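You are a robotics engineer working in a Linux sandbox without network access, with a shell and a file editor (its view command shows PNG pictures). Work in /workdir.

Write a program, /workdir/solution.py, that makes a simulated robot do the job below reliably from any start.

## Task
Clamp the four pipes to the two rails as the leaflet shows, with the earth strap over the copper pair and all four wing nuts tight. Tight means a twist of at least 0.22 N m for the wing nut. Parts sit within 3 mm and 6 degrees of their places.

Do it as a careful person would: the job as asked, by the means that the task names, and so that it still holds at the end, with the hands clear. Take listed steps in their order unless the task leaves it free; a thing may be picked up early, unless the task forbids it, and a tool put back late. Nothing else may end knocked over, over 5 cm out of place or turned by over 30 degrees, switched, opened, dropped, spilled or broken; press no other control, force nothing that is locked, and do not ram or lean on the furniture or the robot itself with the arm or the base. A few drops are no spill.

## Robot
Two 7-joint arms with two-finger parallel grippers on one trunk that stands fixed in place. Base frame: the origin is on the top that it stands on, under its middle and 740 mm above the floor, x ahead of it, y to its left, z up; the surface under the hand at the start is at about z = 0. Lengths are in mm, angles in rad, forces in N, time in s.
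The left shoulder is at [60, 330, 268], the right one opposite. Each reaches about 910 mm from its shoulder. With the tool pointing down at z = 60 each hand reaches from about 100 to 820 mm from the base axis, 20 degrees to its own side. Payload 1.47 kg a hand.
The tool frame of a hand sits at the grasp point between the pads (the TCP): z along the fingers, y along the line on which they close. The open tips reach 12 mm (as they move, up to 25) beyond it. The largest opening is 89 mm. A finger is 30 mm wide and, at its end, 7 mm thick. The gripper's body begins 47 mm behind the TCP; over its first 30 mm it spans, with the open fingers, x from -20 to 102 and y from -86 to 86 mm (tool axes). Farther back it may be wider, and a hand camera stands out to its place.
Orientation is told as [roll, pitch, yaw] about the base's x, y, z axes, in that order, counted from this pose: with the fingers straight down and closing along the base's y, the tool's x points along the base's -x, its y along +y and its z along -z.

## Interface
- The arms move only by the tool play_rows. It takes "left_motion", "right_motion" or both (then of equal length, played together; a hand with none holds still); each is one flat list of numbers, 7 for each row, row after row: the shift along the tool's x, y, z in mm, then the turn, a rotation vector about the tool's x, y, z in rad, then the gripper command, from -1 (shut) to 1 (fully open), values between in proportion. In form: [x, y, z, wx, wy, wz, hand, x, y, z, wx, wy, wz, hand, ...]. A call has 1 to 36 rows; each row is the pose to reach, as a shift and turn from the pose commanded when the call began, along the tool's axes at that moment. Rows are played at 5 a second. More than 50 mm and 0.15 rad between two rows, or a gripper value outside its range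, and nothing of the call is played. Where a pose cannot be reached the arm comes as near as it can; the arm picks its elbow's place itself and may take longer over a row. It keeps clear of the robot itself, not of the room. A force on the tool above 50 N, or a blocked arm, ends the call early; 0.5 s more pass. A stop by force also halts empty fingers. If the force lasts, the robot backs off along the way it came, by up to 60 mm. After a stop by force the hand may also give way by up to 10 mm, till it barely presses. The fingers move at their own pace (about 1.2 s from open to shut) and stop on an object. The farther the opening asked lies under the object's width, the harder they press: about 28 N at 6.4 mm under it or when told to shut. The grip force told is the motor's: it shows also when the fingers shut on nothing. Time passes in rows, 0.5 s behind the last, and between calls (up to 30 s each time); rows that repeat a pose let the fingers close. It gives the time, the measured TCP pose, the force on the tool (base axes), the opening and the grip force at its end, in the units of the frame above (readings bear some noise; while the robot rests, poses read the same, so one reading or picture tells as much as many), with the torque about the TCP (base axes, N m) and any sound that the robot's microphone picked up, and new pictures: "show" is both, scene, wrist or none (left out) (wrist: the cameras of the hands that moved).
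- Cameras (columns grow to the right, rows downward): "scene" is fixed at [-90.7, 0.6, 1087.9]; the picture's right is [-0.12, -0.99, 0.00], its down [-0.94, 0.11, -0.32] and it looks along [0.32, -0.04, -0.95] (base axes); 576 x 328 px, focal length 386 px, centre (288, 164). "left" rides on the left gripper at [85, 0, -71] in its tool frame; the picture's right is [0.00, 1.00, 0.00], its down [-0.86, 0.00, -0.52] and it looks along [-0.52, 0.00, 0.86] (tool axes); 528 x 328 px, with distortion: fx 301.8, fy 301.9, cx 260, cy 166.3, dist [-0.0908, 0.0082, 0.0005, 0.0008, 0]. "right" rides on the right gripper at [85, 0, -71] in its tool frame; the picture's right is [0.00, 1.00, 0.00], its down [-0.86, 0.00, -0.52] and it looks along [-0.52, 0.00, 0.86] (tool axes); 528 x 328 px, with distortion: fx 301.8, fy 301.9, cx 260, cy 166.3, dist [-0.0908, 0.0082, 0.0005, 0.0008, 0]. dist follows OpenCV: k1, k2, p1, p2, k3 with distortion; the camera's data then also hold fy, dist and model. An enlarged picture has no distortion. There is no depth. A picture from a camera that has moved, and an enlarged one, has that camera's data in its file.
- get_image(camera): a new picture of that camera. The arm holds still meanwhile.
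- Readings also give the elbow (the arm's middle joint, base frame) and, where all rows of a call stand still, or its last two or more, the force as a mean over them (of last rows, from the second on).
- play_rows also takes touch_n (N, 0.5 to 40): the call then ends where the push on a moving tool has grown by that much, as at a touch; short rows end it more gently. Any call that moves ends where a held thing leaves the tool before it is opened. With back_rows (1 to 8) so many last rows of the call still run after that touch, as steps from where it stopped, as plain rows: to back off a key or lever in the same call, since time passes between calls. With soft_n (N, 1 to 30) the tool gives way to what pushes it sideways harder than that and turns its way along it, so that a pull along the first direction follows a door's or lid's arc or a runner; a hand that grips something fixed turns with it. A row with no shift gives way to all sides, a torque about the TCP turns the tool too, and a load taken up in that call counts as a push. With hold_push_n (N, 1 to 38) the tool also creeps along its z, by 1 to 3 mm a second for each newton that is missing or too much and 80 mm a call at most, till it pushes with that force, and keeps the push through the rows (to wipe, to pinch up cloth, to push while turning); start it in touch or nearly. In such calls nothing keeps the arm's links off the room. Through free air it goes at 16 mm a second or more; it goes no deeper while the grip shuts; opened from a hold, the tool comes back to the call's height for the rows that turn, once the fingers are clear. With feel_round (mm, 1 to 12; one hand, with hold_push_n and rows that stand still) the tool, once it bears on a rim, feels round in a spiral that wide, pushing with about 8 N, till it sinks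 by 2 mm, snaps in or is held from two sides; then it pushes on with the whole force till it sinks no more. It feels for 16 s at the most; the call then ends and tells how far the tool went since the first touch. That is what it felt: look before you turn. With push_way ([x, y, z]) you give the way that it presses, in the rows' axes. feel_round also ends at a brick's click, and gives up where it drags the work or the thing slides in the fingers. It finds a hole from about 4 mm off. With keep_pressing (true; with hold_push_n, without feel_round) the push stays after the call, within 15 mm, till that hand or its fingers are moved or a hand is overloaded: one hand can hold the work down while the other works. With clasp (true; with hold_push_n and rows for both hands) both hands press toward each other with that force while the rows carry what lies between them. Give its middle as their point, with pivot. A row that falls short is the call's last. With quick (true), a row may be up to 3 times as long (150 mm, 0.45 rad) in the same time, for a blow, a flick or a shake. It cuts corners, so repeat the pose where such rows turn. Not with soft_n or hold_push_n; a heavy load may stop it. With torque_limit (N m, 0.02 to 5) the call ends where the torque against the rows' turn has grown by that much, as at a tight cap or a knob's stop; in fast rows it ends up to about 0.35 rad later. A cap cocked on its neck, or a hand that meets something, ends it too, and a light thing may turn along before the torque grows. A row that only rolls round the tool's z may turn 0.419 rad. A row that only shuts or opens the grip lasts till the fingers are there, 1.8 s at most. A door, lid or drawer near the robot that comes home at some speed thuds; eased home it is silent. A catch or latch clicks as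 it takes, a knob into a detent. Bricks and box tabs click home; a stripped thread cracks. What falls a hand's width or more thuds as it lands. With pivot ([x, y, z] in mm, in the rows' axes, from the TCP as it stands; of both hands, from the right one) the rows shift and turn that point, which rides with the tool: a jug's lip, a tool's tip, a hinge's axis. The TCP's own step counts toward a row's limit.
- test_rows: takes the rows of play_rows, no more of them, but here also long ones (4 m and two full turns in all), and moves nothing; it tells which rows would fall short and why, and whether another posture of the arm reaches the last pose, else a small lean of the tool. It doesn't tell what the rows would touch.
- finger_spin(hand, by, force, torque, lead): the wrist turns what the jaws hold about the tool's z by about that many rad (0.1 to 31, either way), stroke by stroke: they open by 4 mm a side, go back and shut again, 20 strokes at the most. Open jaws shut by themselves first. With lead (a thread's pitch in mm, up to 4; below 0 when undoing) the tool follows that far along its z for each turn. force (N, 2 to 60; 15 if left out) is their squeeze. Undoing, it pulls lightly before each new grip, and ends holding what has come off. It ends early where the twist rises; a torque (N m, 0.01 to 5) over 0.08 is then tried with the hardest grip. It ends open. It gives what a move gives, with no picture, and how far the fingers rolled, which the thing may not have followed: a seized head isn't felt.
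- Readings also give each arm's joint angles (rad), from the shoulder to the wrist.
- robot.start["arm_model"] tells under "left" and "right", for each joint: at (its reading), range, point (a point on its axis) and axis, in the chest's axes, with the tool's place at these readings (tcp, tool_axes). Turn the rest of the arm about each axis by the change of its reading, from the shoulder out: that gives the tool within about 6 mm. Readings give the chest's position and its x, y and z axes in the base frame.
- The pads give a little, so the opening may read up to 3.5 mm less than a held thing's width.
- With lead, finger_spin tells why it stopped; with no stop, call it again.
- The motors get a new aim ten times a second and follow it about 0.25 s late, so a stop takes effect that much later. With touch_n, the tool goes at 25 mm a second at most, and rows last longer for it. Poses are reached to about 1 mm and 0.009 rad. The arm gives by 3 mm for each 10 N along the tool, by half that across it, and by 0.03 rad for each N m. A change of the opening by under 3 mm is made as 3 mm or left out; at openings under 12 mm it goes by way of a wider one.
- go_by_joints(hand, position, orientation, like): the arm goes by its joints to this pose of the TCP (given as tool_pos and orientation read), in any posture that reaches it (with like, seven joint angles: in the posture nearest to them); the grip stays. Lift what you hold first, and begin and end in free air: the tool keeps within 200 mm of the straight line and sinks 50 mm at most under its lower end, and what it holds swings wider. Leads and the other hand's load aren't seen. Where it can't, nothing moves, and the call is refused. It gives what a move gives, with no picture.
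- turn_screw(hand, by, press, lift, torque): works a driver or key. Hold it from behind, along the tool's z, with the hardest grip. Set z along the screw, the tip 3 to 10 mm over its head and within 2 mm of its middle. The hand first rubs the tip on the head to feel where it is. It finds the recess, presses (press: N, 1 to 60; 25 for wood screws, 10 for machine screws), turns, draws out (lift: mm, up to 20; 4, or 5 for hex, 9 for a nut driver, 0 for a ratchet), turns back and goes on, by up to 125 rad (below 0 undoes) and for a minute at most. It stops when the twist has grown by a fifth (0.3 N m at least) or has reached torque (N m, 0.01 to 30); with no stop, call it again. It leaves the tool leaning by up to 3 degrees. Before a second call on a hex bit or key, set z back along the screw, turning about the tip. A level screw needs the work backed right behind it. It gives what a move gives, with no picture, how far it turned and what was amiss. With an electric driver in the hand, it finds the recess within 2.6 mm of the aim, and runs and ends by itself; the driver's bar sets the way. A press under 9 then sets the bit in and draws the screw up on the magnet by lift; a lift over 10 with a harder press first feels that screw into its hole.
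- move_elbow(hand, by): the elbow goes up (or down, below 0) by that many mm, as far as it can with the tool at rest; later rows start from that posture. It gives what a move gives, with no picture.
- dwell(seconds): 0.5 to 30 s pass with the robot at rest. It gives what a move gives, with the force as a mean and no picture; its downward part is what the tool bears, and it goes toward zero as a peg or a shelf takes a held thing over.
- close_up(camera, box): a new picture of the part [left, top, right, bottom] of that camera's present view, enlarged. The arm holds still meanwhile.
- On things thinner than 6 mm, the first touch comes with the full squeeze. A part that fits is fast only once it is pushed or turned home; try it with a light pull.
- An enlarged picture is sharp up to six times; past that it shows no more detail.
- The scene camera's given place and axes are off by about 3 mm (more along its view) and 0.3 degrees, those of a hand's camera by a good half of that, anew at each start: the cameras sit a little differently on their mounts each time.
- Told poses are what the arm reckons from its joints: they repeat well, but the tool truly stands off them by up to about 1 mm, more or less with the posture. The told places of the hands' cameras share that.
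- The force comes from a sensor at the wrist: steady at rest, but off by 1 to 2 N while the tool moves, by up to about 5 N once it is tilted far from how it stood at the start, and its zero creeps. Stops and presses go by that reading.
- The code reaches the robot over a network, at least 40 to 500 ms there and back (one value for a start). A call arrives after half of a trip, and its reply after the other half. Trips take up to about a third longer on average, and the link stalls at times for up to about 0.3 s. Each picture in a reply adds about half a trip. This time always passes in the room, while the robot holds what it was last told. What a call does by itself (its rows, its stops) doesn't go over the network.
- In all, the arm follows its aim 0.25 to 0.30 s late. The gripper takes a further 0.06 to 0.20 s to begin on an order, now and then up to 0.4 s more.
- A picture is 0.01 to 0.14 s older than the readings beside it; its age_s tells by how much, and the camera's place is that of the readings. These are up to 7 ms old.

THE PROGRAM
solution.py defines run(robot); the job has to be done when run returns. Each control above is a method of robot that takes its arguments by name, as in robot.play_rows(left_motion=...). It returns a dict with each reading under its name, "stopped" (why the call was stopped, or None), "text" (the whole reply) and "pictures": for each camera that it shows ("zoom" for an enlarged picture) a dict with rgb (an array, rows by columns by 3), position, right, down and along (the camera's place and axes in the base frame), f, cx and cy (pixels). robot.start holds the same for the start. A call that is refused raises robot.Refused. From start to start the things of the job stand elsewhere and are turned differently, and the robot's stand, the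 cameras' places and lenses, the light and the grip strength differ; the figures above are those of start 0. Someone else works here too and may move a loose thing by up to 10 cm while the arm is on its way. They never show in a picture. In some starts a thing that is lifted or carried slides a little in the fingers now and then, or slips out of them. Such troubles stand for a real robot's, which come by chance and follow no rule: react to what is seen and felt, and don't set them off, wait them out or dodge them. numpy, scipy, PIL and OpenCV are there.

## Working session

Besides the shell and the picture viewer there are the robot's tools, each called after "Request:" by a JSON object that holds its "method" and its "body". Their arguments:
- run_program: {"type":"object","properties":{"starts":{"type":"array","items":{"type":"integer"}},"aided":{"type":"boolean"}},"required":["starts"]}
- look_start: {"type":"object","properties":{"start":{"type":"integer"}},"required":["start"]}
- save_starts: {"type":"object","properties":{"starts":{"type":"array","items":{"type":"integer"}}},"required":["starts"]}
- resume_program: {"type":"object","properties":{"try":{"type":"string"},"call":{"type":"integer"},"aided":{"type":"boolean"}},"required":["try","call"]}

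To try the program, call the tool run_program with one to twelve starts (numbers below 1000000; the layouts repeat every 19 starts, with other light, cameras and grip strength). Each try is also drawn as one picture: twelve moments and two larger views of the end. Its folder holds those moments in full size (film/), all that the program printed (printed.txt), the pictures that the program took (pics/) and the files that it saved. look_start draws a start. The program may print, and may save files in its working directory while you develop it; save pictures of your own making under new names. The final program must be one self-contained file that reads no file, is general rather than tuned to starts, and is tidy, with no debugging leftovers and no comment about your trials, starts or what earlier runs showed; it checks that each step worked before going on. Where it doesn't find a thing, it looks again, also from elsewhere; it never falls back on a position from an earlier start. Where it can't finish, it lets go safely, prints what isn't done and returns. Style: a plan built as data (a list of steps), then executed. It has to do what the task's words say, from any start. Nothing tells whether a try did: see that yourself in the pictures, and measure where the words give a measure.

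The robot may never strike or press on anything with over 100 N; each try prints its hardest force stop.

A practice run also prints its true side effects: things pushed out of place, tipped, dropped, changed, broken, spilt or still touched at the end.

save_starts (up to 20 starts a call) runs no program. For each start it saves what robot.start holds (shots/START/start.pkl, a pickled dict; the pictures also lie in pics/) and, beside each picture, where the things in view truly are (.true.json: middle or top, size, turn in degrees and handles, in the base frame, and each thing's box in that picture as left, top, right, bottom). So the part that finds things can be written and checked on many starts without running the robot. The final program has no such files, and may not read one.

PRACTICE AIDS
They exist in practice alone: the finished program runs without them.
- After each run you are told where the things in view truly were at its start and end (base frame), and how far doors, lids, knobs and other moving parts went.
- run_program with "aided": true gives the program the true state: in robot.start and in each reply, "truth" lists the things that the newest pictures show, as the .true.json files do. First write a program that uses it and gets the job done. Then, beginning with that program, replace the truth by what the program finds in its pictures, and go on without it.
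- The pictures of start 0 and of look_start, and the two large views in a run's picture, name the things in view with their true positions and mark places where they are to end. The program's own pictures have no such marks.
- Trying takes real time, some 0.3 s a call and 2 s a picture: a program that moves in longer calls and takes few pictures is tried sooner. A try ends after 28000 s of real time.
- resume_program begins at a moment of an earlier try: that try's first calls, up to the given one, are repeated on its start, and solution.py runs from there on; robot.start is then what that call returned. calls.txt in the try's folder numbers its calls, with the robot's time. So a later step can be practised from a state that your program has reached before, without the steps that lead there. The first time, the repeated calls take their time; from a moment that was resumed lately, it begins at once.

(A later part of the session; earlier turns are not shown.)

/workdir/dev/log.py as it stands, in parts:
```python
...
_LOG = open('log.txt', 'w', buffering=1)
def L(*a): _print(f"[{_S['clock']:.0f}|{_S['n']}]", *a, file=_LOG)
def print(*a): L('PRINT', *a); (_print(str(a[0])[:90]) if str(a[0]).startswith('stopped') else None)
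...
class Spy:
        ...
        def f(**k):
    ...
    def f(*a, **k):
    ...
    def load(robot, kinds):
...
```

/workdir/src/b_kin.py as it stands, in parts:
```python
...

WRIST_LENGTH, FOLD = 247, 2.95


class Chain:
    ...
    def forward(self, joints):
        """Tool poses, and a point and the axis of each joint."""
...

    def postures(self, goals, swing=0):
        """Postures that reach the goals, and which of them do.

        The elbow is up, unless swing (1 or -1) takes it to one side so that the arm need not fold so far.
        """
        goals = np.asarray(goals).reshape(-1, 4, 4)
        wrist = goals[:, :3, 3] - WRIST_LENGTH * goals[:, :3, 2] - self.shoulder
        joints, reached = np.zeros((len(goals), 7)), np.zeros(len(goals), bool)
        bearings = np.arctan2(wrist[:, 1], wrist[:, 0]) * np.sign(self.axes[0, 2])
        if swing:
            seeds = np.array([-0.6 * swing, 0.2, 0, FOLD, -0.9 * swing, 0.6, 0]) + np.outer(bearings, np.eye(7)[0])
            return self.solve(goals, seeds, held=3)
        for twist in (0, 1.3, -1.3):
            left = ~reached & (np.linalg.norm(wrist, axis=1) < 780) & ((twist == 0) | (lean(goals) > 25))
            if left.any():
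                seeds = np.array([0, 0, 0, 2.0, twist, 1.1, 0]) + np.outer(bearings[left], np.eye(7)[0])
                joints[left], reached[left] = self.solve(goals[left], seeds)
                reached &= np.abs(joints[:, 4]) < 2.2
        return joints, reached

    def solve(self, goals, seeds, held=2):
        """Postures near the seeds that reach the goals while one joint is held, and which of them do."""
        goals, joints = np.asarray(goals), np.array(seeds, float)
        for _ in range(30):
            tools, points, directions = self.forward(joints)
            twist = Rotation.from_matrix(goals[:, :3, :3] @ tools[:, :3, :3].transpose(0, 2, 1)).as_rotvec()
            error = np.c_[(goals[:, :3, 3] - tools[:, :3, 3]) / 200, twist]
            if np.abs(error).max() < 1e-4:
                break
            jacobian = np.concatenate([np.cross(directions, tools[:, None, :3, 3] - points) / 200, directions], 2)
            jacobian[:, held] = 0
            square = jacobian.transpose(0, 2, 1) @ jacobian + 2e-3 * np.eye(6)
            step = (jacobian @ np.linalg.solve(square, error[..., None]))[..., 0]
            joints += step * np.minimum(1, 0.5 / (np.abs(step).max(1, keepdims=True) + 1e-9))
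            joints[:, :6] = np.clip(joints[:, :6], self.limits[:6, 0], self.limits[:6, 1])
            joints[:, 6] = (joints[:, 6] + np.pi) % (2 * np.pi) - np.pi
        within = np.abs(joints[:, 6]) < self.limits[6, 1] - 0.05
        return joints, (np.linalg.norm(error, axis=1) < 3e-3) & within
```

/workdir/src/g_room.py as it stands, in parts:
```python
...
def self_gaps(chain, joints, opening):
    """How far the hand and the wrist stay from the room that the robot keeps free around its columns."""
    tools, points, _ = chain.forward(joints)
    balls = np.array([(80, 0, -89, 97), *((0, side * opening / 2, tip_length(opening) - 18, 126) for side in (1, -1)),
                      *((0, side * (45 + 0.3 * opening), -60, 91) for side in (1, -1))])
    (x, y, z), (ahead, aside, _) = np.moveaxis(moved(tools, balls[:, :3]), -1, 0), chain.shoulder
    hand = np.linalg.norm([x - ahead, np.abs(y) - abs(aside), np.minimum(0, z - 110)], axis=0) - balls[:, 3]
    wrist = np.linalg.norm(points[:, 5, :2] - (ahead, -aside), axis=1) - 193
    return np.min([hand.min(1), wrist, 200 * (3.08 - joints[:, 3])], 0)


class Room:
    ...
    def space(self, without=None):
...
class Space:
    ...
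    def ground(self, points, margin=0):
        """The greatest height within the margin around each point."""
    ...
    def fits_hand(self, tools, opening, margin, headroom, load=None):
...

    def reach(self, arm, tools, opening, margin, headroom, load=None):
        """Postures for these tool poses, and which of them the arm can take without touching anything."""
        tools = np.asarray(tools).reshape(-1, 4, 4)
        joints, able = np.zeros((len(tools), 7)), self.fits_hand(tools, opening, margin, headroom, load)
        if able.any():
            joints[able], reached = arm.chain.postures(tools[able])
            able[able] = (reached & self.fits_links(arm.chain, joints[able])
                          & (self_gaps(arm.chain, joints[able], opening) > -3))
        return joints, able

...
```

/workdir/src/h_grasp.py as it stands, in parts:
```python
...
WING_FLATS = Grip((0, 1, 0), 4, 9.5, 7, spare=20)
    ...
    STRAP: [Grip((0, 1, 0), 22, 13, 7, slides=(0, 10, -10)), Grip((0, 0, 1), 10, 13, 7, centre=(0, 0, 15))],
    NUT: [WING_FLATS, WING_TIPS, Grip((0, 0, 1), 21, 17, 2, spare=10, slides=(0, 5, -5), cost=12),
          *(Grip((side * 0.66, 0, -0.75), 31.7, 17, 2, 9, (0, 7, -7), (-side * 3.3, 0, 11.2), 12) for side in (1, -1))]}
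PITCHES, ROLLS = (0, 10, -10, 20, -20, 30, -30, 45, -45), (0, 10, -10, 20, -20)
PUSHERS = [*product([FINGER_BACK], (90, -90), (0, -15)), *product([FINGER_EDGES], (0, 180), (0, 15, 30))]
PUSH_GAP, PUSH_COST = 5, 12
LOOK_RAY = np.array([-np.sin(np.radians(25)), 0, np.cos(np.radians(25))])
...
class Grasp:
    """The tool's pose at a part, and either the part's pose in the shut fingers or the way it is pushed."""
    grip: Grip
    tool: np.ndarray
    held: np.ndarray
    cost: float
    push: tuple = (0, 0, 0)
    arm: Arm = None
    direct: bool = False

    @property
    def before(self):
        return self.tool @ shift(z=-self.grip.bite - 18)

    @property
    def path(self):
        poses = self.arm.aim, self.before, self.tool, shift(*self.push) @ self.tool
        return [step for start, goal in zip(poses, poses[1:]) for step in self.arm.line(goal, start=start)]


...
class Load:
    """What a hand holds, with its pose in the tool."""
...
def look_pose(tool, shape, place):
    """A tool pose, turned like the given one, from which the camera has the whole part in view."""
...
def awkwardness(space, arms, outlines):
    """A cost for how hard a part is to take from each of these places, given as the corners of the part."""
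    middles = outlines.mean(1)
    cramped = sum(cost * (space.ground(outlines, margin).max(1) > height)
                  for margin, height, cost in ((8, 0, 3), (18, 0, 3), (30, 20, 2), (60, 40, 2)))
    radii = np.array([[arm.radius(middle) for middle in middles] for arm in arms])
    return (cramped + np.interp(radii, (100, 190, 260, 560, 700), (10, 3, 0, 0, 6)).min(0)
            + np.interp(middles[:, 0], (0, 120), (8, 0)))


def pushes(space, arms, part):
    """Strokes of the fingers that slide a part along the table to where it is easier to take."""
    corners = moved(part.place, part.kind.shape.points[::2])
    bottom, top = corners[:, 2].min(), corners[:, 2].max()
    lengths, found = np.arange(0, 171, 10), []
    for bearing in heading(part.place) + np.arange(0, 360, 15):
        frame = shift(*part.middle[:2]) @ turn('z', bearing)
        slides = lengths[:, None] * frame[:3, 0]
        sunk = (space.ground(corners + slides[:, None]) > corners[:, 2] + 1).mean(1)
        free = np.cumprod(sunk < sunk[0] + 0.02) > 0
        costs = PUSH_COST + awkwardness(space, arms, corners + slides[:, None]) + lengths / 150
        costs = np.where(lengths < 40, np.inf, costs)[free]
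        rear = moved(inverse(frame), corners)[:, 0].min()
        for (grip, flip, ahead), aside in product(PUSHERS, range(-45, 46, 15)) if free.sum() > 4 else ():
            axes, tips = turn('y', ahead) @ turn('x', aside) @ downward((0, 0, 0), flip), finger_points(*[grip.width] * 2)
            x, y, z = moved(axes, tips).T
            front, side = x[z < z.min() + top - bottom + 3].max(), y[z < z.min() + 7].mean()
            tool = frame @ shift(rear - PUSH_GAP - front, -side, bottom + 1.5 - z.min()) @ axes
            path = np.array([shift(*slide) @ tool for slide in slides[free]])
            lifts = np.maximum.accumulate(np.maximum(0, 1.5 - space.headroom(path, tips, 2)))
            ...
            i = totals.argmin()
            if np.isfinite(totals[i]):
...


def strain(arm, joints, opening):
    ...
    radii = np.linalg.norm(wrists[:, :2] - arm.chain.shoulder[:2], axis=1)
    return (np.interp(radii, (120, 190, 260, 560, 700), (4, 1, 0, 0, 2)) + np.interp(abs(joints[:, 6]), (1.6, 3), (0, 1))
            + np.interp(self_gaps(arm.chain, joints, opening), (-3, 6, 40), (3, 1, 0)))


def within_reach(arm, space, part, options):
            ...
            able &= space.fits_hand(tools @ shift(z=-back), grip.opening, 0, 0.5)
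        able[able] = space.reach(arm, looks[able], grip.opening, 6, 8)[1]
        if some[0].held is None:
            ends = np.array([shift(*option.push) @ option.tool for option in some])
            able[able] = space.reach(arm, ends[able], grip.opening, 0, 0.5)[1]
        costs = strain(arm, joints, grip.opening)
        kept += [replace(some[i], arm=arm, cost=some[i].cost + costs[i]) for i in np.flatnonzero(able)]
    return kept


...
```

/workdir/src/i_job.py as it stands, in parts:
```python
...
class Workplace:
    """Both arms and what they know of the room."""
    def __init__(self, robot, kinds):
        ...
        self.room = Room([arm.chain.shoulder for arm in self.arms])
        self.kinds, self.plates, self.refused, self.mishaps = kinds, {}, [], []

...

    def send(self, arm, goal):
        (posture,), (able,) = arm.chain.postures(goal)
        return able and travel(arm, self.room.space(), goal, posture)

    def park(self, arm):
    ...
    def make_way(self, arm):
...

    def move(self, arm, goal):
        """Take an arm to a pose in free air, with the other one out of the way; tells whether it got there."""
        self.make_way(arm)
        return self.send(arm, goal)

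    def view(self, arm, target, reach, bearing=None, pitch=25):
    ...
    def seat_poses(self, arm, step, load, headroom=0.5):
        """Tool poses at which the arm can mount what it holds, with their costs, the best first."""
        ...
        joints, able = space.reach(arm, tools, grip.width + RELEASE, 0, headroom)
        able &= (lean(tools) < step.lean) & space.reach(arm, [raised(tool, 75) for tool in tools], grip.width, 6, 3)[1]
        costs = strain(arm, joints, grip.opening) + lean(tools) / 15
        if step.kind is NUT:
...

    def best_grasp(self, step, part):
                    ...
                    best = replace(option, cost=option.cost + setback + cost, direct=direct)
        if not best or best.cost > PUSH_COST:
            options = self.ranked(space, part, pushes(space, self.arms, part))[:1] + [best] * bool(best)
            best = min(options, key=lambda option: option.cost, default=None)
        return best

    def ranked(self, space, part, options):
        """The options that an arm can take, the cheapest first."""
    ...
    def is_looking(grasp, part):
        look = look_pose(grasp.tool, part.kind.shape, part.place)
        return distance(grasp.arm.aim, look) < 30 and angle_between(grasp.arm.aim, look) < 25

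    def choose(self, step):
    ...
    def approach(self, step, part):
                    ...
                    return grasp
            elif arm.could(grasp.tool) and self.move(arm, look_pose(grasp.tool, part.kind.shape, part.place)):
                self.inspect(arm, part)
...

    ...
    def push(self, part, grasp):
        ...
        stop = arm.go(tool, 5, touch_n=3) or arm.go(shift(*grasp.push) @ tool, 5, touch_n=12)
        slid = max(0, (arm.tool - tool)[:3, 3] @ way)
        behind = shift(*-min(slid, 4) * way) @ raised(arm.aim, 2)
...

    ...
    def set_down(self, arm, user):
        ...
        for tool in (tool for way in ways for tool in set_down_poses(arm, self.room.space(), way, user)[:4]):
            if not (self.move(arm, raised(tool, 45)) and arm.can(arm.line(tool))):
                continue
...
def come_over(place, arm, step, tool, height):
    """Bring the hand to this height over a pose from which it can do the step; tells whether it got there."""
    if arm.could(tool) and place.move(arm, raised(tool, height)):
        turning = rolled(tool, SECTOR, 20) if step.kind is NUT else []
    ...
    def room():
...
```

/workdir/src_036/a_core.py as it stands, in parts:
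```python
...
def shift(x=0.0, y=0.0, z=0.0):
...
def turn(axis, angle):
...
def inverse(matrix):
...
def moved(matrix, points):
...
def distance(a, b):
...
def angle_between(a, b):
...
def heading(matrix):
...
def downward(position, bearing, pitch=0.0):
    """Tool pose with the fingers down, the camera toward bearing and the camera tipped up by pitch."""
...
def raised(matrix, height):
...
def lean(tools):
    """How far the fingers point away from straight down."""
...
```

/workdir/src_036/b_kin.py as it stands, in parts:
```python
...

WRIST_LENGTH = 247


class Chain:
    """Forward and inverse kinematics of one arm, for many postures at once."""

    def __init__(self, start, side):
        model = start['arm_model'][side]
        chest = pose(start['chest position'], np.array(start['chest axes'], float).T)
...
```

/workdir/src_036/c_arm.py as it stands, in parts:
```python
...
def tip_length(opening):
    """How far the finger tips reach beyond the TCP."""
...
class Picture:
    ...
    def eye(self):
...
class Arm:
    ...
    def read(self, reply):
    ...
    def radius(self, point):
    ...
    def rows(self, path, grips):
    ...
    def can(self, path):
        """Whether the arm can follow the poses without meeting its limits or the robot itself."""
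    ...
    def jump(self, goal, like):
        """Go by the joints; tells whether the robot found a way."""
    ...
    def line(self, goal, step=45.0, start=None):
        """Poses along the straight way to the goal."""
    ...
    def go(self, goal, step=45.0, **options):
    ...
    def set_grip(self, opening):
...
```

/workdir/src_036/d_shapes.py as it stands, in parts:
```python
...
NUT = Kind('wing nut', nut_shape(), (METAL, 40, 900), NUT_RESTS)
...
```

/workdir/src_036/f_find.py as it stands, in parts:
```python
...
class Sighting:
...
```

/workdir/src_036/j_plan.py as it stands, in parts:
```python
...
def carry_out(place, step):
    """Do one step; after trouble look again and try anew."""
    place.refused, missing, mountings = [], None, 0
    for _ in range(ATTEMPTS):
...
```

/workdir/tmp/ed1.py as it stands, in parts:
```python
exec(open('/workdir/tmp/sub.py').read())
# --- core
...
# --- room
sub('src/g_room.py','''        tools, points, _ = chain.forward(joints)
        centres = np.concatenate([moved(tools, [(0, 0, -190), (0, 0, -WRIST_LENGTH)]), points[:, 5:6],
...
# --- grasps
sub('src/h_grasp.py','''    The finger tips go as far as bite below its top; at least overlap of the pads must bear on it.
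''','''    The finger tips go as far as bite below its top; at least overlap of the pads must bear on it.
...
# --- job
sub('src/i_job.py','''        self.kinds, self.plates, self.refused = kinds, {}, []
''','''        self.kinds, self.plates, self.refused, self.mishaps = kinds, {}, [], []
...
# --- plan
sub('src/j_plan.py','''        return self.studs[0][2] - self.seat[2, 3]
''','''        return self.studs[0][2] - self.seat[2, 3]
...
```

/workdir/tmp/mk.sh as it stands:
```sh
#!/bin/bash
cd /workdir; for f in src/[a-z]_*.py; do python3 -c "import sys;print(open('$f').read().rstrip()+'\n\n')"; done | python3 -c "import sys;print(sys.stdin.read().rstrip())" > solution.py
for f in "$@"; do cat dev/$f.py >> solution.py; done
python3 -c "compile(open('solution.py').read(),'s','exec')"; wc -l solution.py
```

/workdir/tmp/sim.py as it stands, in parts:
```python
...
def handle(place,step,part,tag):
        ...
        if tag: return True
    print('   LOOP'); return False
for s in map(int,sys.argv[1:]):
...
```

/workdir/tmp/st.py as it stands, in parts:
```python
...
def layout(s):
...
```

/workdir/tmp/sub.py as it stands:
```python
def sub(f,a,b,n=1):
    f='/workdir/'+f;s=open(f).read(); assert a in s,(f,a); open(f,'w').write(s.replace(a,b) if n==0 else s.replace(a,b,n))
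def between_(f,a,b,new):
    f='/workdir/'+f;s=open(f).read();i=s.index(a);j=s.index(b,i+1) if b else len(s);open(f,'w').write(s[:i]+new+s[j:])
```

```bash
cd /workdir && python3 - <<'E'
exec(open('/workdir/tmp/sub.py').read())
sub('src/b_kin.py','''            seeds = np.array([-0.6 * swing, 0.2, 0, FOLD, -0.9 * swing, 0.6, 0]) + np.outer(bearings, np.eye(7)[0])
            return self.solve(goals, seeds, held=3)''','''            seeds = np.array([0, -0.2, 0, 2.6, 2.85 * swing, -0.8, 0]) + np.outer(bearings, np.eye(7)[0])
            return self.solve(goals, seeds, held=4)''')
E
cd tmp && cat > a.py <<'E'
from st import *
np.set_printoptions(precision=2)
place,plan=layout(15)
for arm in place.arms[1:]:
  c=arm.chain; sg=np.sign(c.shoulder[1])
  for sw in (1,-1):
    for r in range(300,79,-30):
        q,ok=c.postures(downward((60+r,330*sg,27),30),sw); f=c.forward(q); print(arm.side,sw,r,q[0],ok[0],'elbow',(f[1][0,3]-c.shoulder).round(),'J6',(f[1][0,5]-c.shoulder).round())
E
python3 a.py
cat > ../dev/e13.py <<'E'

def run(robot):
    robot = Spy(robot)
    np.set_printoptions(precision=2)
    place = Workplace(robot, [])
    L_, R_ = place.arms
    for arm in place.arms:
        if arm.aim[2, 3] < 350: arm.go(raised(arm.aim, 350 - arm.aim[2, 3]))
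    place.room.clutter = place.room.clutter * 0 + 60
    place.park(L_); place.park(R_); R_.set_grip(48)
    c = R_.chain.shoulder
    def T(r, psi, z, az=-20): return shift(*c[:2]) @ turn('z', az) @ downward((r, 0, z), psi)
    place.send(R_, T(300, 60, 200))
    for r in (200, 170, 140, 120, 100):
        for psi in (0, 60, 120):
            t = robot.test_rows(**R_.rows([T(r, psi, 27)], [48]))['text']; L(r, psi, t[:0])
    for sw in (1, -1):
        for r, psi in ((200, 60), (160, 90), (130, 60), (110, 30)):
            g = T(r, psi, 140); q, ok = R_.chain.postures(g, sw)
            done = R_.jump(g, q[0]); L('JUMP', sw, r, psi, ok, done, q[0], R_.joints)
            if done:
                L('down', R_.go(raised(g, -60)), R_.joints)
                for rr in (r, r - 15, r - 30, r + 100):
                    L(' can', rr, R_.can(R_.line(T(rr, psi, 27))))
                L(' spin', R_.can(R_.line(R_.aim @ turn('z', 90))), R_.can(R_.line(R_.aim @ turn('z', -90))))
                if r == 160:
                    d = robot.get_image(camera='scene')
                    cv2.imwrite(f'scene{sw}.png', d['pictures']['scene']['rgb'][..., ::-1])
                    L('turn', R_.go(R_.aim @ turn('z', 60)), R_.joints)
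                    L('out', R_.go(T(r + 120, psi, 90)), R_.joints)
                L('up', R_.go(g), R_.joints)
        g = T(300, 60, 200); q, ok = R_.chain.postures(g); L('BACK', R_.jump(g, q[0]), R_.joints)
    _LOG.flush()
E
cd .. && tmp/mk.sh log e13
```

```text
right 1 300 [-0.38  0.33  0.47  2.33  2.85 -0.54  2.94] True elbow [138. -30. 262.] J6 [372.  24.   6.]
right 1 270 [-0.47  0.26  0.56  2.44  2.85 -0.5   2.95] True elbow [119. -29. 272.] J6 [342.  25.   6.]
right 1 240 [-0.62  0.2   0.71  2.55  2.85 -0.46  2.97] True elbow [ 98. -28. 280.] J6 [311.  26.   6.]
right 1 210 [ 2.22 -0.14 -2.12  2.66  2.85 -0.43  2.98] True elbow [ 77. -27. 286.] J6 [281.  27.   6.]
right 1 180 [ 1.63 -0.11 -1.51  2.76  2.85 -0.4   3.  ] True elbow [ 54. -27. 292.] J6 [250.  29.   6.]
right 1 150 [ 1.   -0.14 -0.86  2.86  2.85 -0.39  3.03] False elbow [ 29. -28. 295.] J6 [220.  30.   6.]
right 1 120 [ 0.68 -0.22 -0.52  2.97  2.85 -0.38  3.07] False elbow [  2. -32. 296.] J6 [188.  33.   6.]
right 1 90 [ 0.57 -0.32 -0.35  3.07  2.85 -0.39  3.12] False elbow [-30. -41. 293.] J6 [156.  37.   6.]
right -1 300 [ 0.38  0.33 -0.47  2.33 -2.85 -0.54  2.3 ] True elbow [138.  30. 262.] J6 [372. -24.   6.]
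right -1 270 [ 0.47  0.26 -0.56  2.44 -2.85 -0.5   2.29] True elbow [119.  29. 272.] J6 [342. -25.   6.]
right -1 240 [-2.53 -0.2   2.43  2.55 -2.85 -0.46  2.27] True elbow [ 98.  28. 280.] J6 [311. -26.   6.]
right -1 210 [-2.22 -0.14  2.12  2.66 -2.85 -0.43  2.25] True elbow [ 77.  27. 286.] J6 [281. -27.   6.]
right -1 180 [-1.63 -0.11  1.51  2.76 -2.85 -0.4   2.23] True elbow [ 54.  27. 291.] J6 [250. -29.   6.]
right -1 150 [-1.   -0.14  0.86  2.86 -2.85 -0.39  2.21] True elbow [ 29.  28. 295.] J6 [220. -30.   6.]
right -1 120 [-0.68 -0.22  0.52  2.96 -2.85 -0.38  2.17] True elbow [  2.  32. 296.] J6 [188. -33.   6.]
right -1 90 [-0.57 -0.32  0.35  3.07 -2.85 -0.39  2.11] True elbow [-29.  41. 293.] J6 [157. -37.   6.]
2251 solution.py
```

Request:
{"method": "run_program", "body": {"starts": [7]}}

```text
start 7: the program crashed; ended at 39 s after 40 calls; force stops 0; side effects: none; picture: runs/040_start7/film.png
truly, at the start (base frame, mm): small clamp saddle middle [112.0, -30.0, 11.0], turned 10.0 degrees; small clamp top middle [395.0, -168.0, 11.0], turned 168.0 degrees; hot copper pipe middle [340.0, 303.0, 17.0], turned -90.0 degrees; small clamp saddle middle [523.0, -280.0, 11.0], turned -125.0 degrees; small clamp top middle [440.0, -98.0, 11.0], turned -151.0 degrees; cold copper pipe middle [340.0, 353.0, 17.0], turned -90.0 degrees; large clamp saddle middle [233.0, -318.0, 14.0], turned -91.0 degrees; large clamp top middle [297.0, -244.0, 13.0], turned 99.0 degrees; waste pipe middle [340.0, 408.0, 22.0], turned -90.0 degrees; large clamp saddle middle [149.0, -141.0, 14.0], turned 99.0 degrees; large clamp top middle [404.0, -266.0, 13.0], turned 23.0 degrees; waste pipe middle [340.0, 469.0, 22.0], turned -90.0 degrees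; earth strap middle [171.0, 489.0, 10.0], turned 73.0 degrees; wing nut middle [166.0, 364.0, 7.0], turned 126.0 degrees; wing nut middle [290.0, -111.0, 7.0], turned 130.0 degrees; wing nut middle [129.0, 39.0, 7.0], turned 33.0 degrees
truly, at the end (base frame, mm): small clamp saddle middle [112.0, -30.0, 11.0], turned 10.0 degrees; small clamp top middle [395.0, -168.0, 11.0], turned 168.0 degrees; hot copper pipe middle [340.0, 303.0, 17.0], turned -90.0 degrees; small clamp saddle middle [523.0, -280.0, 11.0], turned -125.0 degrees; small clamp top middle [440.0, -98.0, 11.0], turned -151.0 degrees; cold copper pipe middle [340.0, 353.0, 17.0], turned -90.0 degrees; large clamp saddle middle [233.0, -318.0, 14.0], turned -91.0 degrees; waste pipe middle [340.0, 408.0, 22.0], turned -90.0 degrees; large clamp saddle middle [149.0, -141.0, 14.0], turned 99.0 degrees; large clamp top middle [404.0, -266.0, 13.0], turned 23.0 degrees; waste pipe middle [340.0, 469.0, 22.0], turned -90.0 degrees; earth strap middle [171.0, 489.0, 10.0], turned 73.0 degrees; wing nut middle [166.0, 364.0, 7.0], turned 126.0 degrees; wing nut middle [290.0, -111.0, 7.0], turned 130.0 degrees; wing nut middle [129.0, 39.0, 7.0], turned 33.0 degrees; wing nut middle [195.0, 185.0, 7.0], turned 63.0 degrees
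Traceback (most recent call last):
  File "solution.py", line 2245, in run
    d = robot.get_image(camera='scene')
  File "solution.py", line 2129, in f
    if o or ex or VERBOSE: L('   ', n[:4], side[0], o or '', np.array(d[side+'_tool_pos']), 'F', np.array(d[side+'_ft_force']), 'Tz', d[side+'_torque'][2], 'w', d[side+'_opening'], 'q7', d[side+'_joint angles'][6], ex or '')
                                                                      ~^^^^^^^^^^^^^^^^^^
KeyError: 'right_tool_pos'
```

```bash
cd /workdir && cut -c1-260 runs/040_start7/log.txt
```

```text
[16|8] 200 0 
[16|9] 200 60 
[16|10] 200 120 
[16|11]    test right hand would fall short: row 1 (row 1: joint 4 at its end (1 is at the shoulder); short by 10.0 mm and 0.052 rad; another posture of the arm reaches the last pose)
[16|11] 170 0 
[16|12]    test right hand would fall short: row 1 (row 1: joint 4 at its end (1 is at the shoulder); short by 11.0 mm and 0.0 rad; another posture of the arm reaches the last pose)
[16|12] 170 60 
[16|13]    test right hand would fall short: row 1 (row 1: joint 4 at its end (1 is at the shoulder); short by 10.0 mm and 0.052 rad; another posture of the arm reaches the last pose)
[16|13] 170 120 
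[16|14]    test right hand would fall short: row 1 (row 1: joint 4 at its end (1 is at the shoulder); short by 41.0 mm and 0.192 rad; another posture of the arm reaches the last pose)
[16|14] 140 0 
[16|15]    test right hand would fall short: row 1 (row 1: joint 4 at its end (1 is at the shoulder); short by 43.0 mm and 0.0 rad; no clear posture reaches the last pose from here; it does with the tool turned by [0.192, 0.175, 0.0] rad about the base axes)
[16|15] 140 60 
[16|16]    test right hand would fall short: row 1 (row 1: joint 4 at its end (1 is at the shoulder); short by 41.0 mm and 0.192 rad; another posture of the arm reaches the last pose)
[16|16] 140 120 
[16|17]    test right hand would fall short: row 1 (row 1: joint 2, 4 at its end (1 is at the shoulder); short by 57.0 mm and 0.244 rad; no clear posture reaches the last pose from here; it does with the tool turned by [-0.105, 0.244, 0.0] rad about the base a
[16|17] 120 0 
[16|18]    test right hand would fall short: row 1 (row 1: joint 2, 4 at its end (1 is at the shoulder); short by 57.0 mm and 0.0 rad; no clear posture reaches the last pose from here; it does with the tool turned by [-0.332, 0.401, 0.0] rad about the base axe
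[16|18] 120 60 
[16|19]    test right hand would fall short: row 1 (row 1: joint 2, 4 at its end (1 is at the shoulder); short by 57.0 mm and 0.244 rad; no clear posture reaches the last pose from here; it does with the tool turned by [-0.087, 0.524, 0.0] rad about the base a
[16|19] 120 120 
[16|20]    test right hand would fall short: row 1 (row 1: joint 2, 4 at its end (1 is at the shoulder); short by 75.0 mm and 0.297 rad; no clear posture reaches the last pose from here; it does with the tool turned by [-0.227, 0.471, 0.0] rad about the base a
[16|20] 100 0 
[16|21]    test right hand would fall short: row 1 (row 1: joint 2, 4 at its end (1 is at the shoulder); short by 74.0 mm and 0.0 rad; no clear posture reaches the last pose from here)
[16|21] 100 60 
[16|22]    test right hand would fall short: row 1 (row 1: joint 2, 4 at its end (1 is at the shoulder); short by 75.0 mm and 0.297 rad; no clear posture reaches the last pose from here)
[16|22] 100 120 
[28|23] JUMP 1 200 60 [ True] True [ 0.48 -0.36 -0.65  2.61  2.85 -0.85  2.5 ] [ 0.43 -0.36 -0.61  2.61  2.87 -0.84  2.47]
[29|24] down None [ 0.47 -0.17 -0.73  2.66  2.95 -0.61  2.35]
[29|25]  can 200 True
[29|26]  can 185 True
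[29|27]  can 170 True
[29|28]  can 300 True
[29|29]    test right hand would fall short: row 7, 8, 9, 10, 11, 12 (row 7: joint 5, 7 at its end (1 is at the shoulder); short by 1.0 mm and 0.052 rad; another posture of the arm reaches the last pose)
[29|30]  spin False True
[33|31] up None [ 0.41 -0.35 -0.6   2.6   2.88 -0.84  2.46]
[34|32] JUMP 1 160 90 [ True] True [ 0.34 -0.5  -0.48  2.73  2.85 -0.88  2.02] [ 0.35 -0.5  -0.49  2.73  2.85 -0.88  2.02]
[36|33] down None [ 0.38 -0.32 -0.58  2.8   2.85 -0.63  1.98]
[36|34]  can 160 True
[36|35]    test right hand would fall short: row 2 (row 2: the arm would meet the robot's body; short by 21.0 mm and 0.0 rad; no clear posture reaches the last pose from here; it does with the tool turned by [0.087, 0.244, 0.0] rad about the base axes)
[36|35]  can 145 False
[36|36]    test right hand would fall short: row 1, 2 (row 1: the arm would meet the robot's body; short by 4.0 mm and 0.0 rad; no clear posture reaches the last pose from here; it does with the tool turned by [0.175, 0.489, 0.0] rad about the base axes)
[36|36]  can 130 False
[36|37]  can 260 True
[36|38]    test right hand would fall short: row 11, 12 (row 11: joint 5, 7 at its end (1 is at the shoulder); short by 1.0 mm and 0.07 rad; another posture of the arm reaches the last pose)
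[36|39]    test right hand would fall short: row 9, 10, 11, 12 (row 9: the arm would meet the robot's body; short by 0.0 mm and 0.105 rad; no clear posture reaches the last pose from here; it does with the tool turned by [-0.105, 0.244, 0.0] rad about the base
[36|39]  spin False False
```

```bash
cd /workdir && python3 - <<'E'
exec(open('/workdir/tmp/sub.py').read())
between_('src/b_kin.py','    def postures(self, goals, swing=0):','            tools, points, directions = self.forward(joints)','''    def postures(self, goals, like=None):
        """Postures with the elbow up that reach the goals, and which of them do.

        Near the shoulder the wrist is turned over, so that the arm folds less; or it is as in the postures like.
        """
        goals = np.asarray(goals).reshape(-1, 4, 4)
        wrist = goals[:, :3, 3] - WRIST_LENGTH * goals[:, :3, 2] - self.shoulder
        bearings = np.arctan2(wrist[:, 1], wrist[:, 0]) * np.sign(self.axes[0, 2])
        joints, reached = np.zeros((len(goals), 7)), np.zeros(len(goals), bool)
        for twist, over in ((0, 0), (1.3, 0), (-1.3, 0), (2.85, 1), (-2.85, -1)):
            left = ~reached & (np.linalg.norm(wrist, axis=1) < (240 if over and like is None else 780))
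            left &= ((abs(twist) != 1.3) | (lean(goals) > 25)) & (like is None or turned_over(like) == over)
            if left.any():
                seed = (0.4 * over, -0.3, -0.6 * over, 2.6, twist, -0.8, 0) if over else (0, 0, 0, 2.0, twist, 1.1, 0)
                joints[left], found = self.solve(goals[left], seed + np.outer(bearings[left], np.eye(7)[0]))
                reached[left] = found & (turned_over(joints[left]) == over)
        return joints, reached

    def solve(self, goals, seeds):
        """Postures near the seeds that reach the goals, and which of them do."""
        goals, joints = np.asarray(goals), np.array(seeds, float)
        held = np.arange(len(joints)), np.where(turned_over(joints), 4, 2)
        for _ in range(30):
''')
sub('src/b_kin.py','jacobian[:, held] = 0','jacobian[held] = 0')
sub('src/b_kin.py','''WRIST_LENGTH, FOLD = 247, 2.95

''','''WRIST_LENGTH = 247


def turned_over(joints):
    """The side to which the wrist is turned over in each posture, or 0."""
    return np.sign(joints[..., 4]) * (np.abs(joints[..., 4]) > 2.2)

''')
E
cd tmp && cat > a.py <<'E'
from st import *
np.set_printoptions(precision=2)
rows=[r for r in pickle.load(open('self.pkl','rb')) if r['ok'] and 'joint' not in r['why'] and r['ang']<0.02 and r['r']<250 and r['tag'][0]=='own']
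place,plan=layout(15); c=place.arms[1].chain
for r in rows:
    q=r['q'][None]; T,pts,_=c.forward(q); q2=q.copy(); 
    W=moved(T[0],(0,0,-247))-c.shoulder; P6=pts[0,5]-c.shoulder
    op=r['op']; balls = np.array([(80, 0, -89, 97), *((0, side * op / 2, tip_length(op) - 18, 126) for side in (1, -1)),*((0, side * (45 + 0.3 * op), -60, 91) for side in (1, -1))])
    x,y,z=moved(T[0],balls[:,:3]).T; g=(np.linalg.norm([x-60,y+330,np.minimum(0,z-110)],axis=0)-balls[:,3]).min()
    if g>10: print([int(x) for x in r['tag'][1:]],r['r'],round(g),'q4',q[0,3].round(2),'q5',q[0,4].round(2),'W',np.hypot(*W[:2]).round(),W[2].round(),'P6',np.hypot(*P6[:2]).round(),P6[2].round())
E
python3 a.py | head -50
```

```text
[30, -20, 90] 95.0 10 q4 3.01 q5 -0.19 W 241.0 -45.0 P6 179.0 -1.0
[30, -40, 90] 95.0 14 q4 2.88 q5 -0.31 W 264.0 -86.0 P6 215.0 -29.0
[0, -40, 60] 113.0 22 q4 3.1 q5 -0.53 W 208.0 -58.0 P6 152.0 -11.0
[20, -40, 90] 107.0 16 q4 2.95 q5 -0.39 W 249.0 -71.0 P6 196.0 -18.0
[30, -40, -90] 95.0 14 q4 2.88 q5 -0.31 W 264.0 -86.0 P6 215.0 -29.0
[10, -40, 90] 118.0 16 q4 3.01 q5 -0.48 W 233.0 -61.0 P6 177.0 -12.0
[30, -40, -120] 89.0 10 q4 2.89 q5 -0.3 W 260.0 -86.0 P6 210.0 -29.0
[0, -40, 0] 124.0 30 q4 3.07 q5 -0.57 W 214.0 -58.0 P6 159.0 -11.0
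[0, -40, 90] 128.0 17 q4 3.07 q5 -0.59 W 216.0 -58.0 P6 161.0 -11.0
[20, -40, -90] 107.0 16 q4 2.95 q5 -0.39 W 249.0 -71.0 P6 196.0 -18.0
[0, -40, 30] 113.0 22 q4 3.1 q5 -0.53 W 208.0 -58.0 P6 152.0 -11.0
[20, -40, 150] 97.0 14 q4 2.97 q5 -0.36 W 242.0 -71.0 P6 189.0 -18.0
[0, 40, -60] 98.0 10 q4 3.13 q5 0.48 W 200.0 -58.0 P6 143.0 -10.0
[20, -40, -90] 107.0 16 q4 2.95 q5 -0.39 W 249.0 -71.0 P6 196.0 -18.0
[10, -40, -90] 125.0 22 q4 2.99 q5 -0.5 W 237.0 -61.0 P6 182.0 -12.0
[30, -40, 90] 95.0 14 q4 2.88 q5 -0.31 W 264.0 -86.0 P6 215.0 -29.0
[30, -40, -120] 89.0 10 q4 2.89 q5 -0.3 W 260.0 -86.0 P6 210.0 -29.0
[30, -40, -90] 95.0 14 q4 2.88 q5 -0.31 W 264.0 -86.0 P6 215.0 -29.0
[30, -40, 120] 90.0 11 q4 2.89 q5 -0.3 W 261.0 -86.0 P6 211.0 -29.0
[0, -40, -90] 133.0 21 q4 3.05 q5 -0.6 W 219.0 -58.0 P6 164.0 -11.0
[0, 40, -30] 98.0 11 q4 3.13 q5 0.48 W 199.0 -59.0 P6 143.0 -11.0
[0, -40, 60] 119.0 17 q4 3.09 q5 -0.56 W 210.0 -59.0 P6 155.0 -12.0
[0, -40, -90] 146.0 20 q4 3.03 q5 -0.65 W 227.0 -59.0 P6 173.0 -12.0
```

```bash
cd /workdir && python3 - <<'E'
exec(open('/workdir/tmp/sub.py').read())
sub('src/g_room.py','''    wrist = np.linalg.norm(points[:, 5, :2] - (ahead, -aside), axis=1) - 193
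    return np.min([hand.min(1), wrist, 200 * (3.08 - joints[:, 3])], 0)
''','''    own = np.linalg.norm(moved(tools, [(0, 0, -WRIST_LENGTH)])[:, 0, :2] - (ahead, aside), axis=1) - 155
    other = np.linalg.norm(points[:, 5, :2] - (ahead, -aside), axis=1) - 193
    return np.min([hand.min(1), own, other], 0)
''')
sub('src/g_room.py','''    def reach(self, arm, tools, opening, margin, headroom, load=None):''','''    def reach(self, arm, tools, opening, margin, headroom, like=None):''')
sub('src/g_room.py','self.fits_hand(tools, opening, margin, headroom, load)\n        if able.any():\n            joints[able], reached = arm.chain.postures(tools[able])','self.fits_hand(tools, opening, margin, headroom)\n        if able.any():\n            joints[able], reached = arm.chain.postures(tools[able], None if like is None else like[able])')
sub('src/h_grasp.py','''    arm: Arm = None
''','''    arm: Arm = None
    posture: np.ndarray = None
''')
sub('src/h_grasp.py','looks[able], grip.opening, 6, 8)[1]','looks[able], grip.opening, 6, 8, joints[able])[1]')
sub('src/h_grasp.py','ends[able], grip.opening, 0, 0.5)[1]','ends[able], grip.opening, 0, 0.5, joints[able])[1]')
sub('src/h_grasp.py','replace(some[i], arm=arm, cost=','replace(some[i], arm=arm, posture=joints[i], cost=')
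sub('src/h_grasp.py','''    return (np.interp(radii, (120, 190, 260, 560, 700), (4, 1, 0, 0, 2)) + np.interp(abs(joints[:, 6]), (1.6, 3), (0, 1))
            + np.interp(self_gaps(arm.chain, joints, opening), (-3, 6, 40), (3, 1, 0)))''','''    return (np.interp(radii, (190, 260, 560, 700), (1.5, 0, 0, 2)) + np.interp(abs(joints[:, 6]), (1.6, 3), (0, 1))
            + np.interp(self_gaps(arm.chain, joints, opening), (-3, 6, 40), (3, 1, 0)) + abs(turned_over(joints)))''')
between_('src/h_grasp.py','    cramped = sum(cost','def pushes(','''    cramped = sum(cost * (space.ground(outlines, margin).max(1) > height)
                  for margin, height, cost in ((8, 0, 4), (18, 0, 3), (30, 20, 3), (60, 40, 3)))
    radii = np.min([[arm.radius(middle) for middle in middles] for arm in arms], 0)
    return (cramped + np.interp(radii, (100, 150, 200, 260, 560, 700), (16, 7, 3, 0, 0, 6))
            + np.interp(middles[:, 0], (0, 120), (8, 0)))


def push_cost(part):
    """The least that it costs to push a part and then to take it."""
    return 8 if part.place[2, 2] > 0.9 else 13 if part.kind is NUT else 21


''')
sub('src/h_grasp.py','''        costs = PUSH_COST + awkwardness(space, arms, corners + slides[:, None]) + lengths / 150
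        costs = np.where(lengths < 40, np.inf, costs)[free]
''','''        awkward = awkwardness(space, arms, corners + np.maximum(0, lengths - PUSH_LOSS)[:, None, None] * frame[:3, 0])
        costs = push_cost(part) + awkward + 10 * (awkward > awkward[0] - 3) + lengths / 150
        costs = np.where(lengths < 50, np.inf, costs)[free]
''')
sub('src/h_grasp.py','if free.sum() > 4 else','if free.sum() > 5 else')
sub('src/h_grasp.py','np.arange(0, 171, 10)','np.arange(0, 191, 10)')
sub('src/h_grasp.py','PUSH_GAP, PUSH_COST = 5, 12','PUSH_GAP, PUSH_LOSS = 5, 15')
sub('src/h_grasp.py','slides=(0, 5, -5), cost=12)','slides=(0, 5, -5), cost=10)')
sub('src/h_grasp.py','(-side * 3.3, 0, 11.2), 12)','(-side * 3.3, 0, 11.2), 6)')
sub('src/i_job.py','''    def send(self, arm, goal):
        (posture,), (able,) = arm.chain.postures(goal)
''','''    def send(self, arm, goal, final=None):
        (posture,), (able,) = arm.chain.postures(goal, None if final is None else arm.chain.postures(final)[0])
''')
sub('src/i_job.py','''    def move(self, arm, goal):
        """Take an arm to a pose in free air, with the other one out of the way; tells whether it got there."""
        self.make_way(arm)
        return self.send(arm, goal)
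''','''    def move(self, arm, goal, final=None):
        """Take an arm through free air to a pose from which it can go on to the final one; tells whether it did."""
        self.make_way(arm)
        return self.send(arm, goal, final)
''')
sub('src/i_job.py','''        able &= (lean(tools) < step.lean) & space.reach(arm, [raised(tool, 75) for tool in tools], grip.width, 6, 3)[1]
''','''        able &= (lean(tools) < step.lean) & space.reach(arm, raised(tools, 75), grip.width, 6, 3, joints)[1]
''')
sub('src/i_job.py','''        if not best or best.cost > PUSH_COST:
            options = self.ranked(space, part, pushes(space, self.arms, part))[:1] + [best] * bool(best)
            best = min(options, key=lambda option: option.cost, default=None)
''','''        if not best or best.cost > push_cost(part) + 2 * self.pushed:
            for option in self.ranked(space, part, pushes(space, self.arms, part))[:1]:
                if not best or best.cost > option.cost + 2 * self.pushed:
                    best = option
''')
sub('src/i_job.py','''        return distance(grasp.arm.aim, look) < 30 and angle_between(grasp.arm.aim, look) < 25
''','''        return (distance(grasp.arm.aim, look) < 30 and angle_between(grasp.arm.aim, look) < 25
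                and turned_over(grasp.arm.joints) == turned_over(grasp.posture))
''')
sub('src/i_job.py','self.move(arm, look_pose(grasp.tool, part.kind.shape, part.place)):','self.move(arm, look_pose(grasp.tool, part.kind.shape, part.place), grasp.tool):')
sub('src/i_job.py','self.move(arm, raised(tool, 45))','self.move(arm, raised(tool, 45), tool)')
sub('src/i_job.py','place.move(arm, raised(tool, height))','place.move(arm, raised(tool, height), tool)')
sub('src/i_job.py','self.kinds, self.plates, self.refused, self.mishaps = kinds, {}, [], []','self.kinds, self.plates, self.refused, self.mishaps, self.pushed = kinds, {}, [], [], 0')
sub('src/i_job.py','''        slid = max(0,''','''        self.pushed += 1
        slid = max(0,''')
sub('src/j_plan.py','place.refused, missing, mountings = [], None, 0','place.refused, place.pushed, missing, mountings = [], 0, None, 0')
E
grep -n "space.reach\|\.reach(" src/*.py | cut -c1-170
cd tmp; (OMP_NUM_THREADS=1 timeout 560 python3 sim.py 0 1 2 3 4 5 6 7 8 > o1 2>&1 &  OMP_NUM_THREADS=1 timeout 560 python3 sim.py 9 10 11 13 14 15 16 17 18 > o2 2>&1; wait); cat o1 o2
```

```text
src/e_vision.py:119:    for window in np.geomspace(reach, 0.4, 7):
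src/h_grasp.py:189:        joints, able = space.reach(arm, tools, grip.opening, 0, 0.5)
src/h_grasp.py:192:        able[able] = space.reach(arm, looks[able], grip.opening, 6, 8, joints[able])[1]
src/h_grasp.py:195:            able[able] = space.reach(arm, ends[able], grip.opening, 0, 0.5, joints[able])[1]
src/h_grasp.py:242:    joints, able = space.reach(arm, [raised(tool, 6) for tool in tools], load.grip.opening, 12, 3)
src/i_job.py:46:        joints, able = space.reach(arm, tools, round(arm.opening), 16, 30)
src/i_job.py:167:        joints, able = space.reach(arm, tools, grip.width + RELEASE, 0, headroom)
src/i_job.py:168:        able &= (lean(tools) < step.lean) & space.reach(arm, raised(tools, 75), grip.width, 6, 3, joints)[1]
== 0 [340.  -9.] ['left', 'right']
   room wnut [420. 157.] relay l w 39 b101 l10 c12.3 
   room wnut [452.  30.] relay l w 31.7 b-9 l0 c21.6 
    stop [  41. -117.] direct l w 76.0 b-13 l10 c7.3 
    wnut [520. 290.] relay l w 39 b123 l0 c14.9 
    wnut [ 81. -11.] push l w 0 b-41 l15 c16.5 [56. 64.]
    wnut [129.  44.] relay l w 39 b-146 l10 c11.8 
    wnut [  30. -236.] push r w 0 b106 l33 c24.2 [168.  78.]
== 1 [340. 190.] ['left', 'right']
   room wnut [183. 102.] relay r w 39 b123 l0 c7.6 
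    estr [145. 451.] direct l w 22 b166 l10 c7.5 
    wnut [137. 248.] relay r w 31.7 b-32 l20 c23.4 
    wnut [157. 305.] push r w 15 b82 l30 c26.1 [ -28. -193.]
== 2 [341. 191.] ['left', 'right']
   room wnut [171. 112.] relay r w 39 b62 l0 c7.6 
   room wnut [192. 258.] relay r w 39 b96 l10 c12.5 
== 3 [340. -10.] ['left', 'right']
   room wnut [ 472. -126.] relay r w 39 b-48 l0 c7.6 
   room wnut [198. -78.] relay l w 39 b-144 l0 c7.6 
   room wnut [310. 153.] push l w 0 b-76 l21 c18.7 [-133.  -23.]
   room wnut [189. 132.] relay r w 39 b-155 l0 c8.1 
== 4 [340. 190.] ['left', 'right']
   room wnut [177. 134.] relay r w 39 b-28 l0 c7.8 
   room wnut [469. 255.] relay l w 39 b68 l0 c8.1 
    wnut [188. 448.] relay l w 39 b-157 l0 c12.7 
    wnut [ 79. 222.] relay r w 31.7 b-45 l20 c25.7 
== 5 [340.  89.] ['left', 'right']
   room wnut [449.   5.] relay l w 21 b-5 l0 c25.5 
    wnut [ 32. 174.] relay l w 39 b-143 l0 c11.3 
    wnut [ 84. 412.] relay l w 31.7 b78 l45 c26.3 
== 6 [ 291. -261.] ['left', 'right']
   room wnut [ 155. -147.] relay l w 39 b-100 l0 c8.0 
   room estr [ 161. -257.] relay l w 22 b-88 l20 c9.2 
   room wnut [291. -98.] relay r w 39 b78 l10 c12.8 
   room wnut [ 404. -255.] relay r w 31.7 b-45 l0 c21.4 
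    stop [  66. -458.] relay r w 30.0 b-148 l45 c10.8 
   LOOP
== 7 [340.  90.] ['left', 'right']
   room wnut [195. 185.] relay r w 39 b-27 l0 c7.8 
    wnut [166. 362.] relay l w 39 b36 l30 c15.7 
== 8 [ 340. -109.] ['left', 'right']
    wnut [ 88. -75.] relay r w 39 b-59 l0 c15.7 
    wnut [ 360. -330.] relay l w 39 b-179 l10 c12.5 
    wnut [  92. -443.] relay r w 39 b-123 l20 c16.3 
    wnut [  44. -228.] push r w 0 b103 l33 c25.3 [135.  53.]
== 9 [340. 191.] ['left', 'right']
   room wnut [474. 222.] relay l w 39 b99 l0 c8.3 
   room wnut [194. 236.] relay r w 39 b-86 l0 c9.3 
    wnut [128. 248.] relay r w 39 b-74 l20 c21.9 
== 10 [341. -60.] ['left', 'right']
   room wnut [460. -89.] relay r w 39 b-14 l0 c7.6 
   room wnut [489.   9.] relay l w 39 b11 l10 c11.8 
== 11 [340. 191.] ['left', 'right']
   room wnut [463. 340.] relay l w 39 b5 l0 c7.6 
   room wnut [476. 109.] relay l w 39 b22 l10 c11.8 
    stop [ 216. -287.] direct l w 30.0 b44 l20 c7.3 
    estr [198. 351.] direct l w 22 b86 l10 c8.5 
== 13 [340. 190.] ['left', 'right']
    lsad [236.  39.] push l w 0 b-88 l0 c11.2 [-65.  -2.]
   room wnut [459.  35.] relay l w 39 b51 l0 c8.3 
   room wnut [465. 317.] relay l w 39 b-130 l0 c9.7 
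   room wnut [179. 303.] push l w 15 b88 l30 c21.8 [  -8. -185.]
   room wnut [172. 130.] relay r w 39 b-152 l0 c8.1 
    stop [ 140. -214.] direct l w 30.0 b-54 l20 c7.6 
== 14 [ 340. -209.] ['left', 'right']
   room wnut [ 454. -159.] push r w 0 b174 l0 c20.4 [ 14. 134.]
    estr [  16. -130.] direct l w 22 b-61 l22 c10.1 
    wnut [ 113. -179.] relay l w 39 b67 l0 c15.5 
== 15 [ 341. -411.] ['right']
   room wnut [ 191. -453.] relay r w 39 b116 l0 c11.4 
   room wnut [ 207. -295.] relay r w 39 b147 l10 c14.9 
   room wnut [ 231. -392.] relay r w 31.7 b-17 l0 c25.5 
    stop [ 454. -613.] direct r w 76.0 b-4 l10 c7.3 
    wnut [ 149. -383.] relay r w 39 b-82 l45 c19.8 
== 16 [ 341. -310.] ['left', 'right']
   room wnut [ 481. -376.] relay r w 39 b-139 l0 c8.1 
   room wnut [ 478. -282.] relay r w 39 b115 l0 c8.5 
   room wnut [ 193. -275.] relay r w 39 b-19 l10 c13.5 
    wnut [ 107. -446.] relay r w 39 b-81 l10 c14.0 
== 17 [ 339. -412.] ['right']
   room wnut [ 226. -516.] push r w 0 b11 l15 c18.2 [  20. -103.]
   room wnut [ 212. -297.] relay r w 39 b3 l10 c20.2 
    stop [ 308. -686.] direct r w 76.0 b-17 l10 c7.3 
    wnut [ 142. -230.] relay l w 39 b85 l10 c11.5 
== 18 [ 340. -210.] ['left', 'right']
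   room wnut [195. -91.] relay l w 39 b-113 l0 c7.6 
   room wnut [267. -45.] relay r w 39 b79 l0 c10.4 
    wnut [  39. -464.] push r w 0 b-125 l30 c19.4 [ 159. -113.]
    wnut [ 120. -446.] push r w 0 b-87 l30 c19.5 [195.  11.]
```

```bash
cd /workdir/tmp && sed -i "s/print('   LOOP'); return False/print('   LOOP',step.name); return False/" sim.py && python3 sim.py 6 && cat > a.py <<'E'
from st import *
np.set_printoptions(precision=2)
place,plan=layout(6); place.room.loose=[]
plate=place.room.fixtures[-1][1]
for step in plan:
    if step.kind and step.fetch:
        if step.kind is NUT:
            load=Load(NUT, inverse(downward((0, 0, 21-9.5 + tip_length(4)), 0)), WING_FLATS)
            for arm in place.arms: print(step.name,arm.side,[(round(c,1),round(heading(t))) for c,t in place.seat_poses(arm,step,load)])
        place.room.mounted.append(Sighting(step.kind,plate@step.seat,1))
E
python3 a.py
```

```text
== 6 [ 291. -261.] ['left', 'right']
   room wnut [ 155. -147.] relay l w 39 b-100 l0 c8.0 
   room estr [ 161. -257.] relay l w 22 b-88 l20 c9.2 
   room wnut [291. -98.] relay r w 39 b78 l10 c12.8 
   room wnut [ 404. -255.] relay r w 31.7 b-45 l0 c21.4 
    stop [  66. -458.] relay r w 30.0 b-148 l45 c10.8 
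   LOOP wing nut on the near large top
wing nut on the near small top left [(np.float64(0.3), 45), (np.float64(0.4), 15), (np.float64(0.5), 60), (np.float64(0.7), 75), (np.float64(0.8), -15)]
wing nut on the near small top right [(np.float64(1.6), 180), (np.float64(1.7), 105), (np.float64(1.9), 90), (np.float64(2.1), -150)]
wing nut on the far small top left [(np.float64(0.8), 45), (np.float64(1.0), 30), (np.float64(1.0), 60), (np.float64(1.2), 15), (np.float64(1.2), 75)]
wing nut on the far small top right [(np.float64(0.5), 105), (np.float64(0.7), 90), (np.float64(0.8), 180), (np.float64(0.8), 75)]
wing nut on the near large top left []
wing nut on the near large top right [(np.float64(5.5), 0), (np.float64(5.5), -105), (np.float64(5.5), -90), (np.float64(5.5), -75)]
wing nut on the far large top left []
wing nut on the far large top right [(np.float64(0.4), 90), (np.float64(0.6), 75), (np.float64(0.8), 60), (np.float64(0.9), 165)]
```

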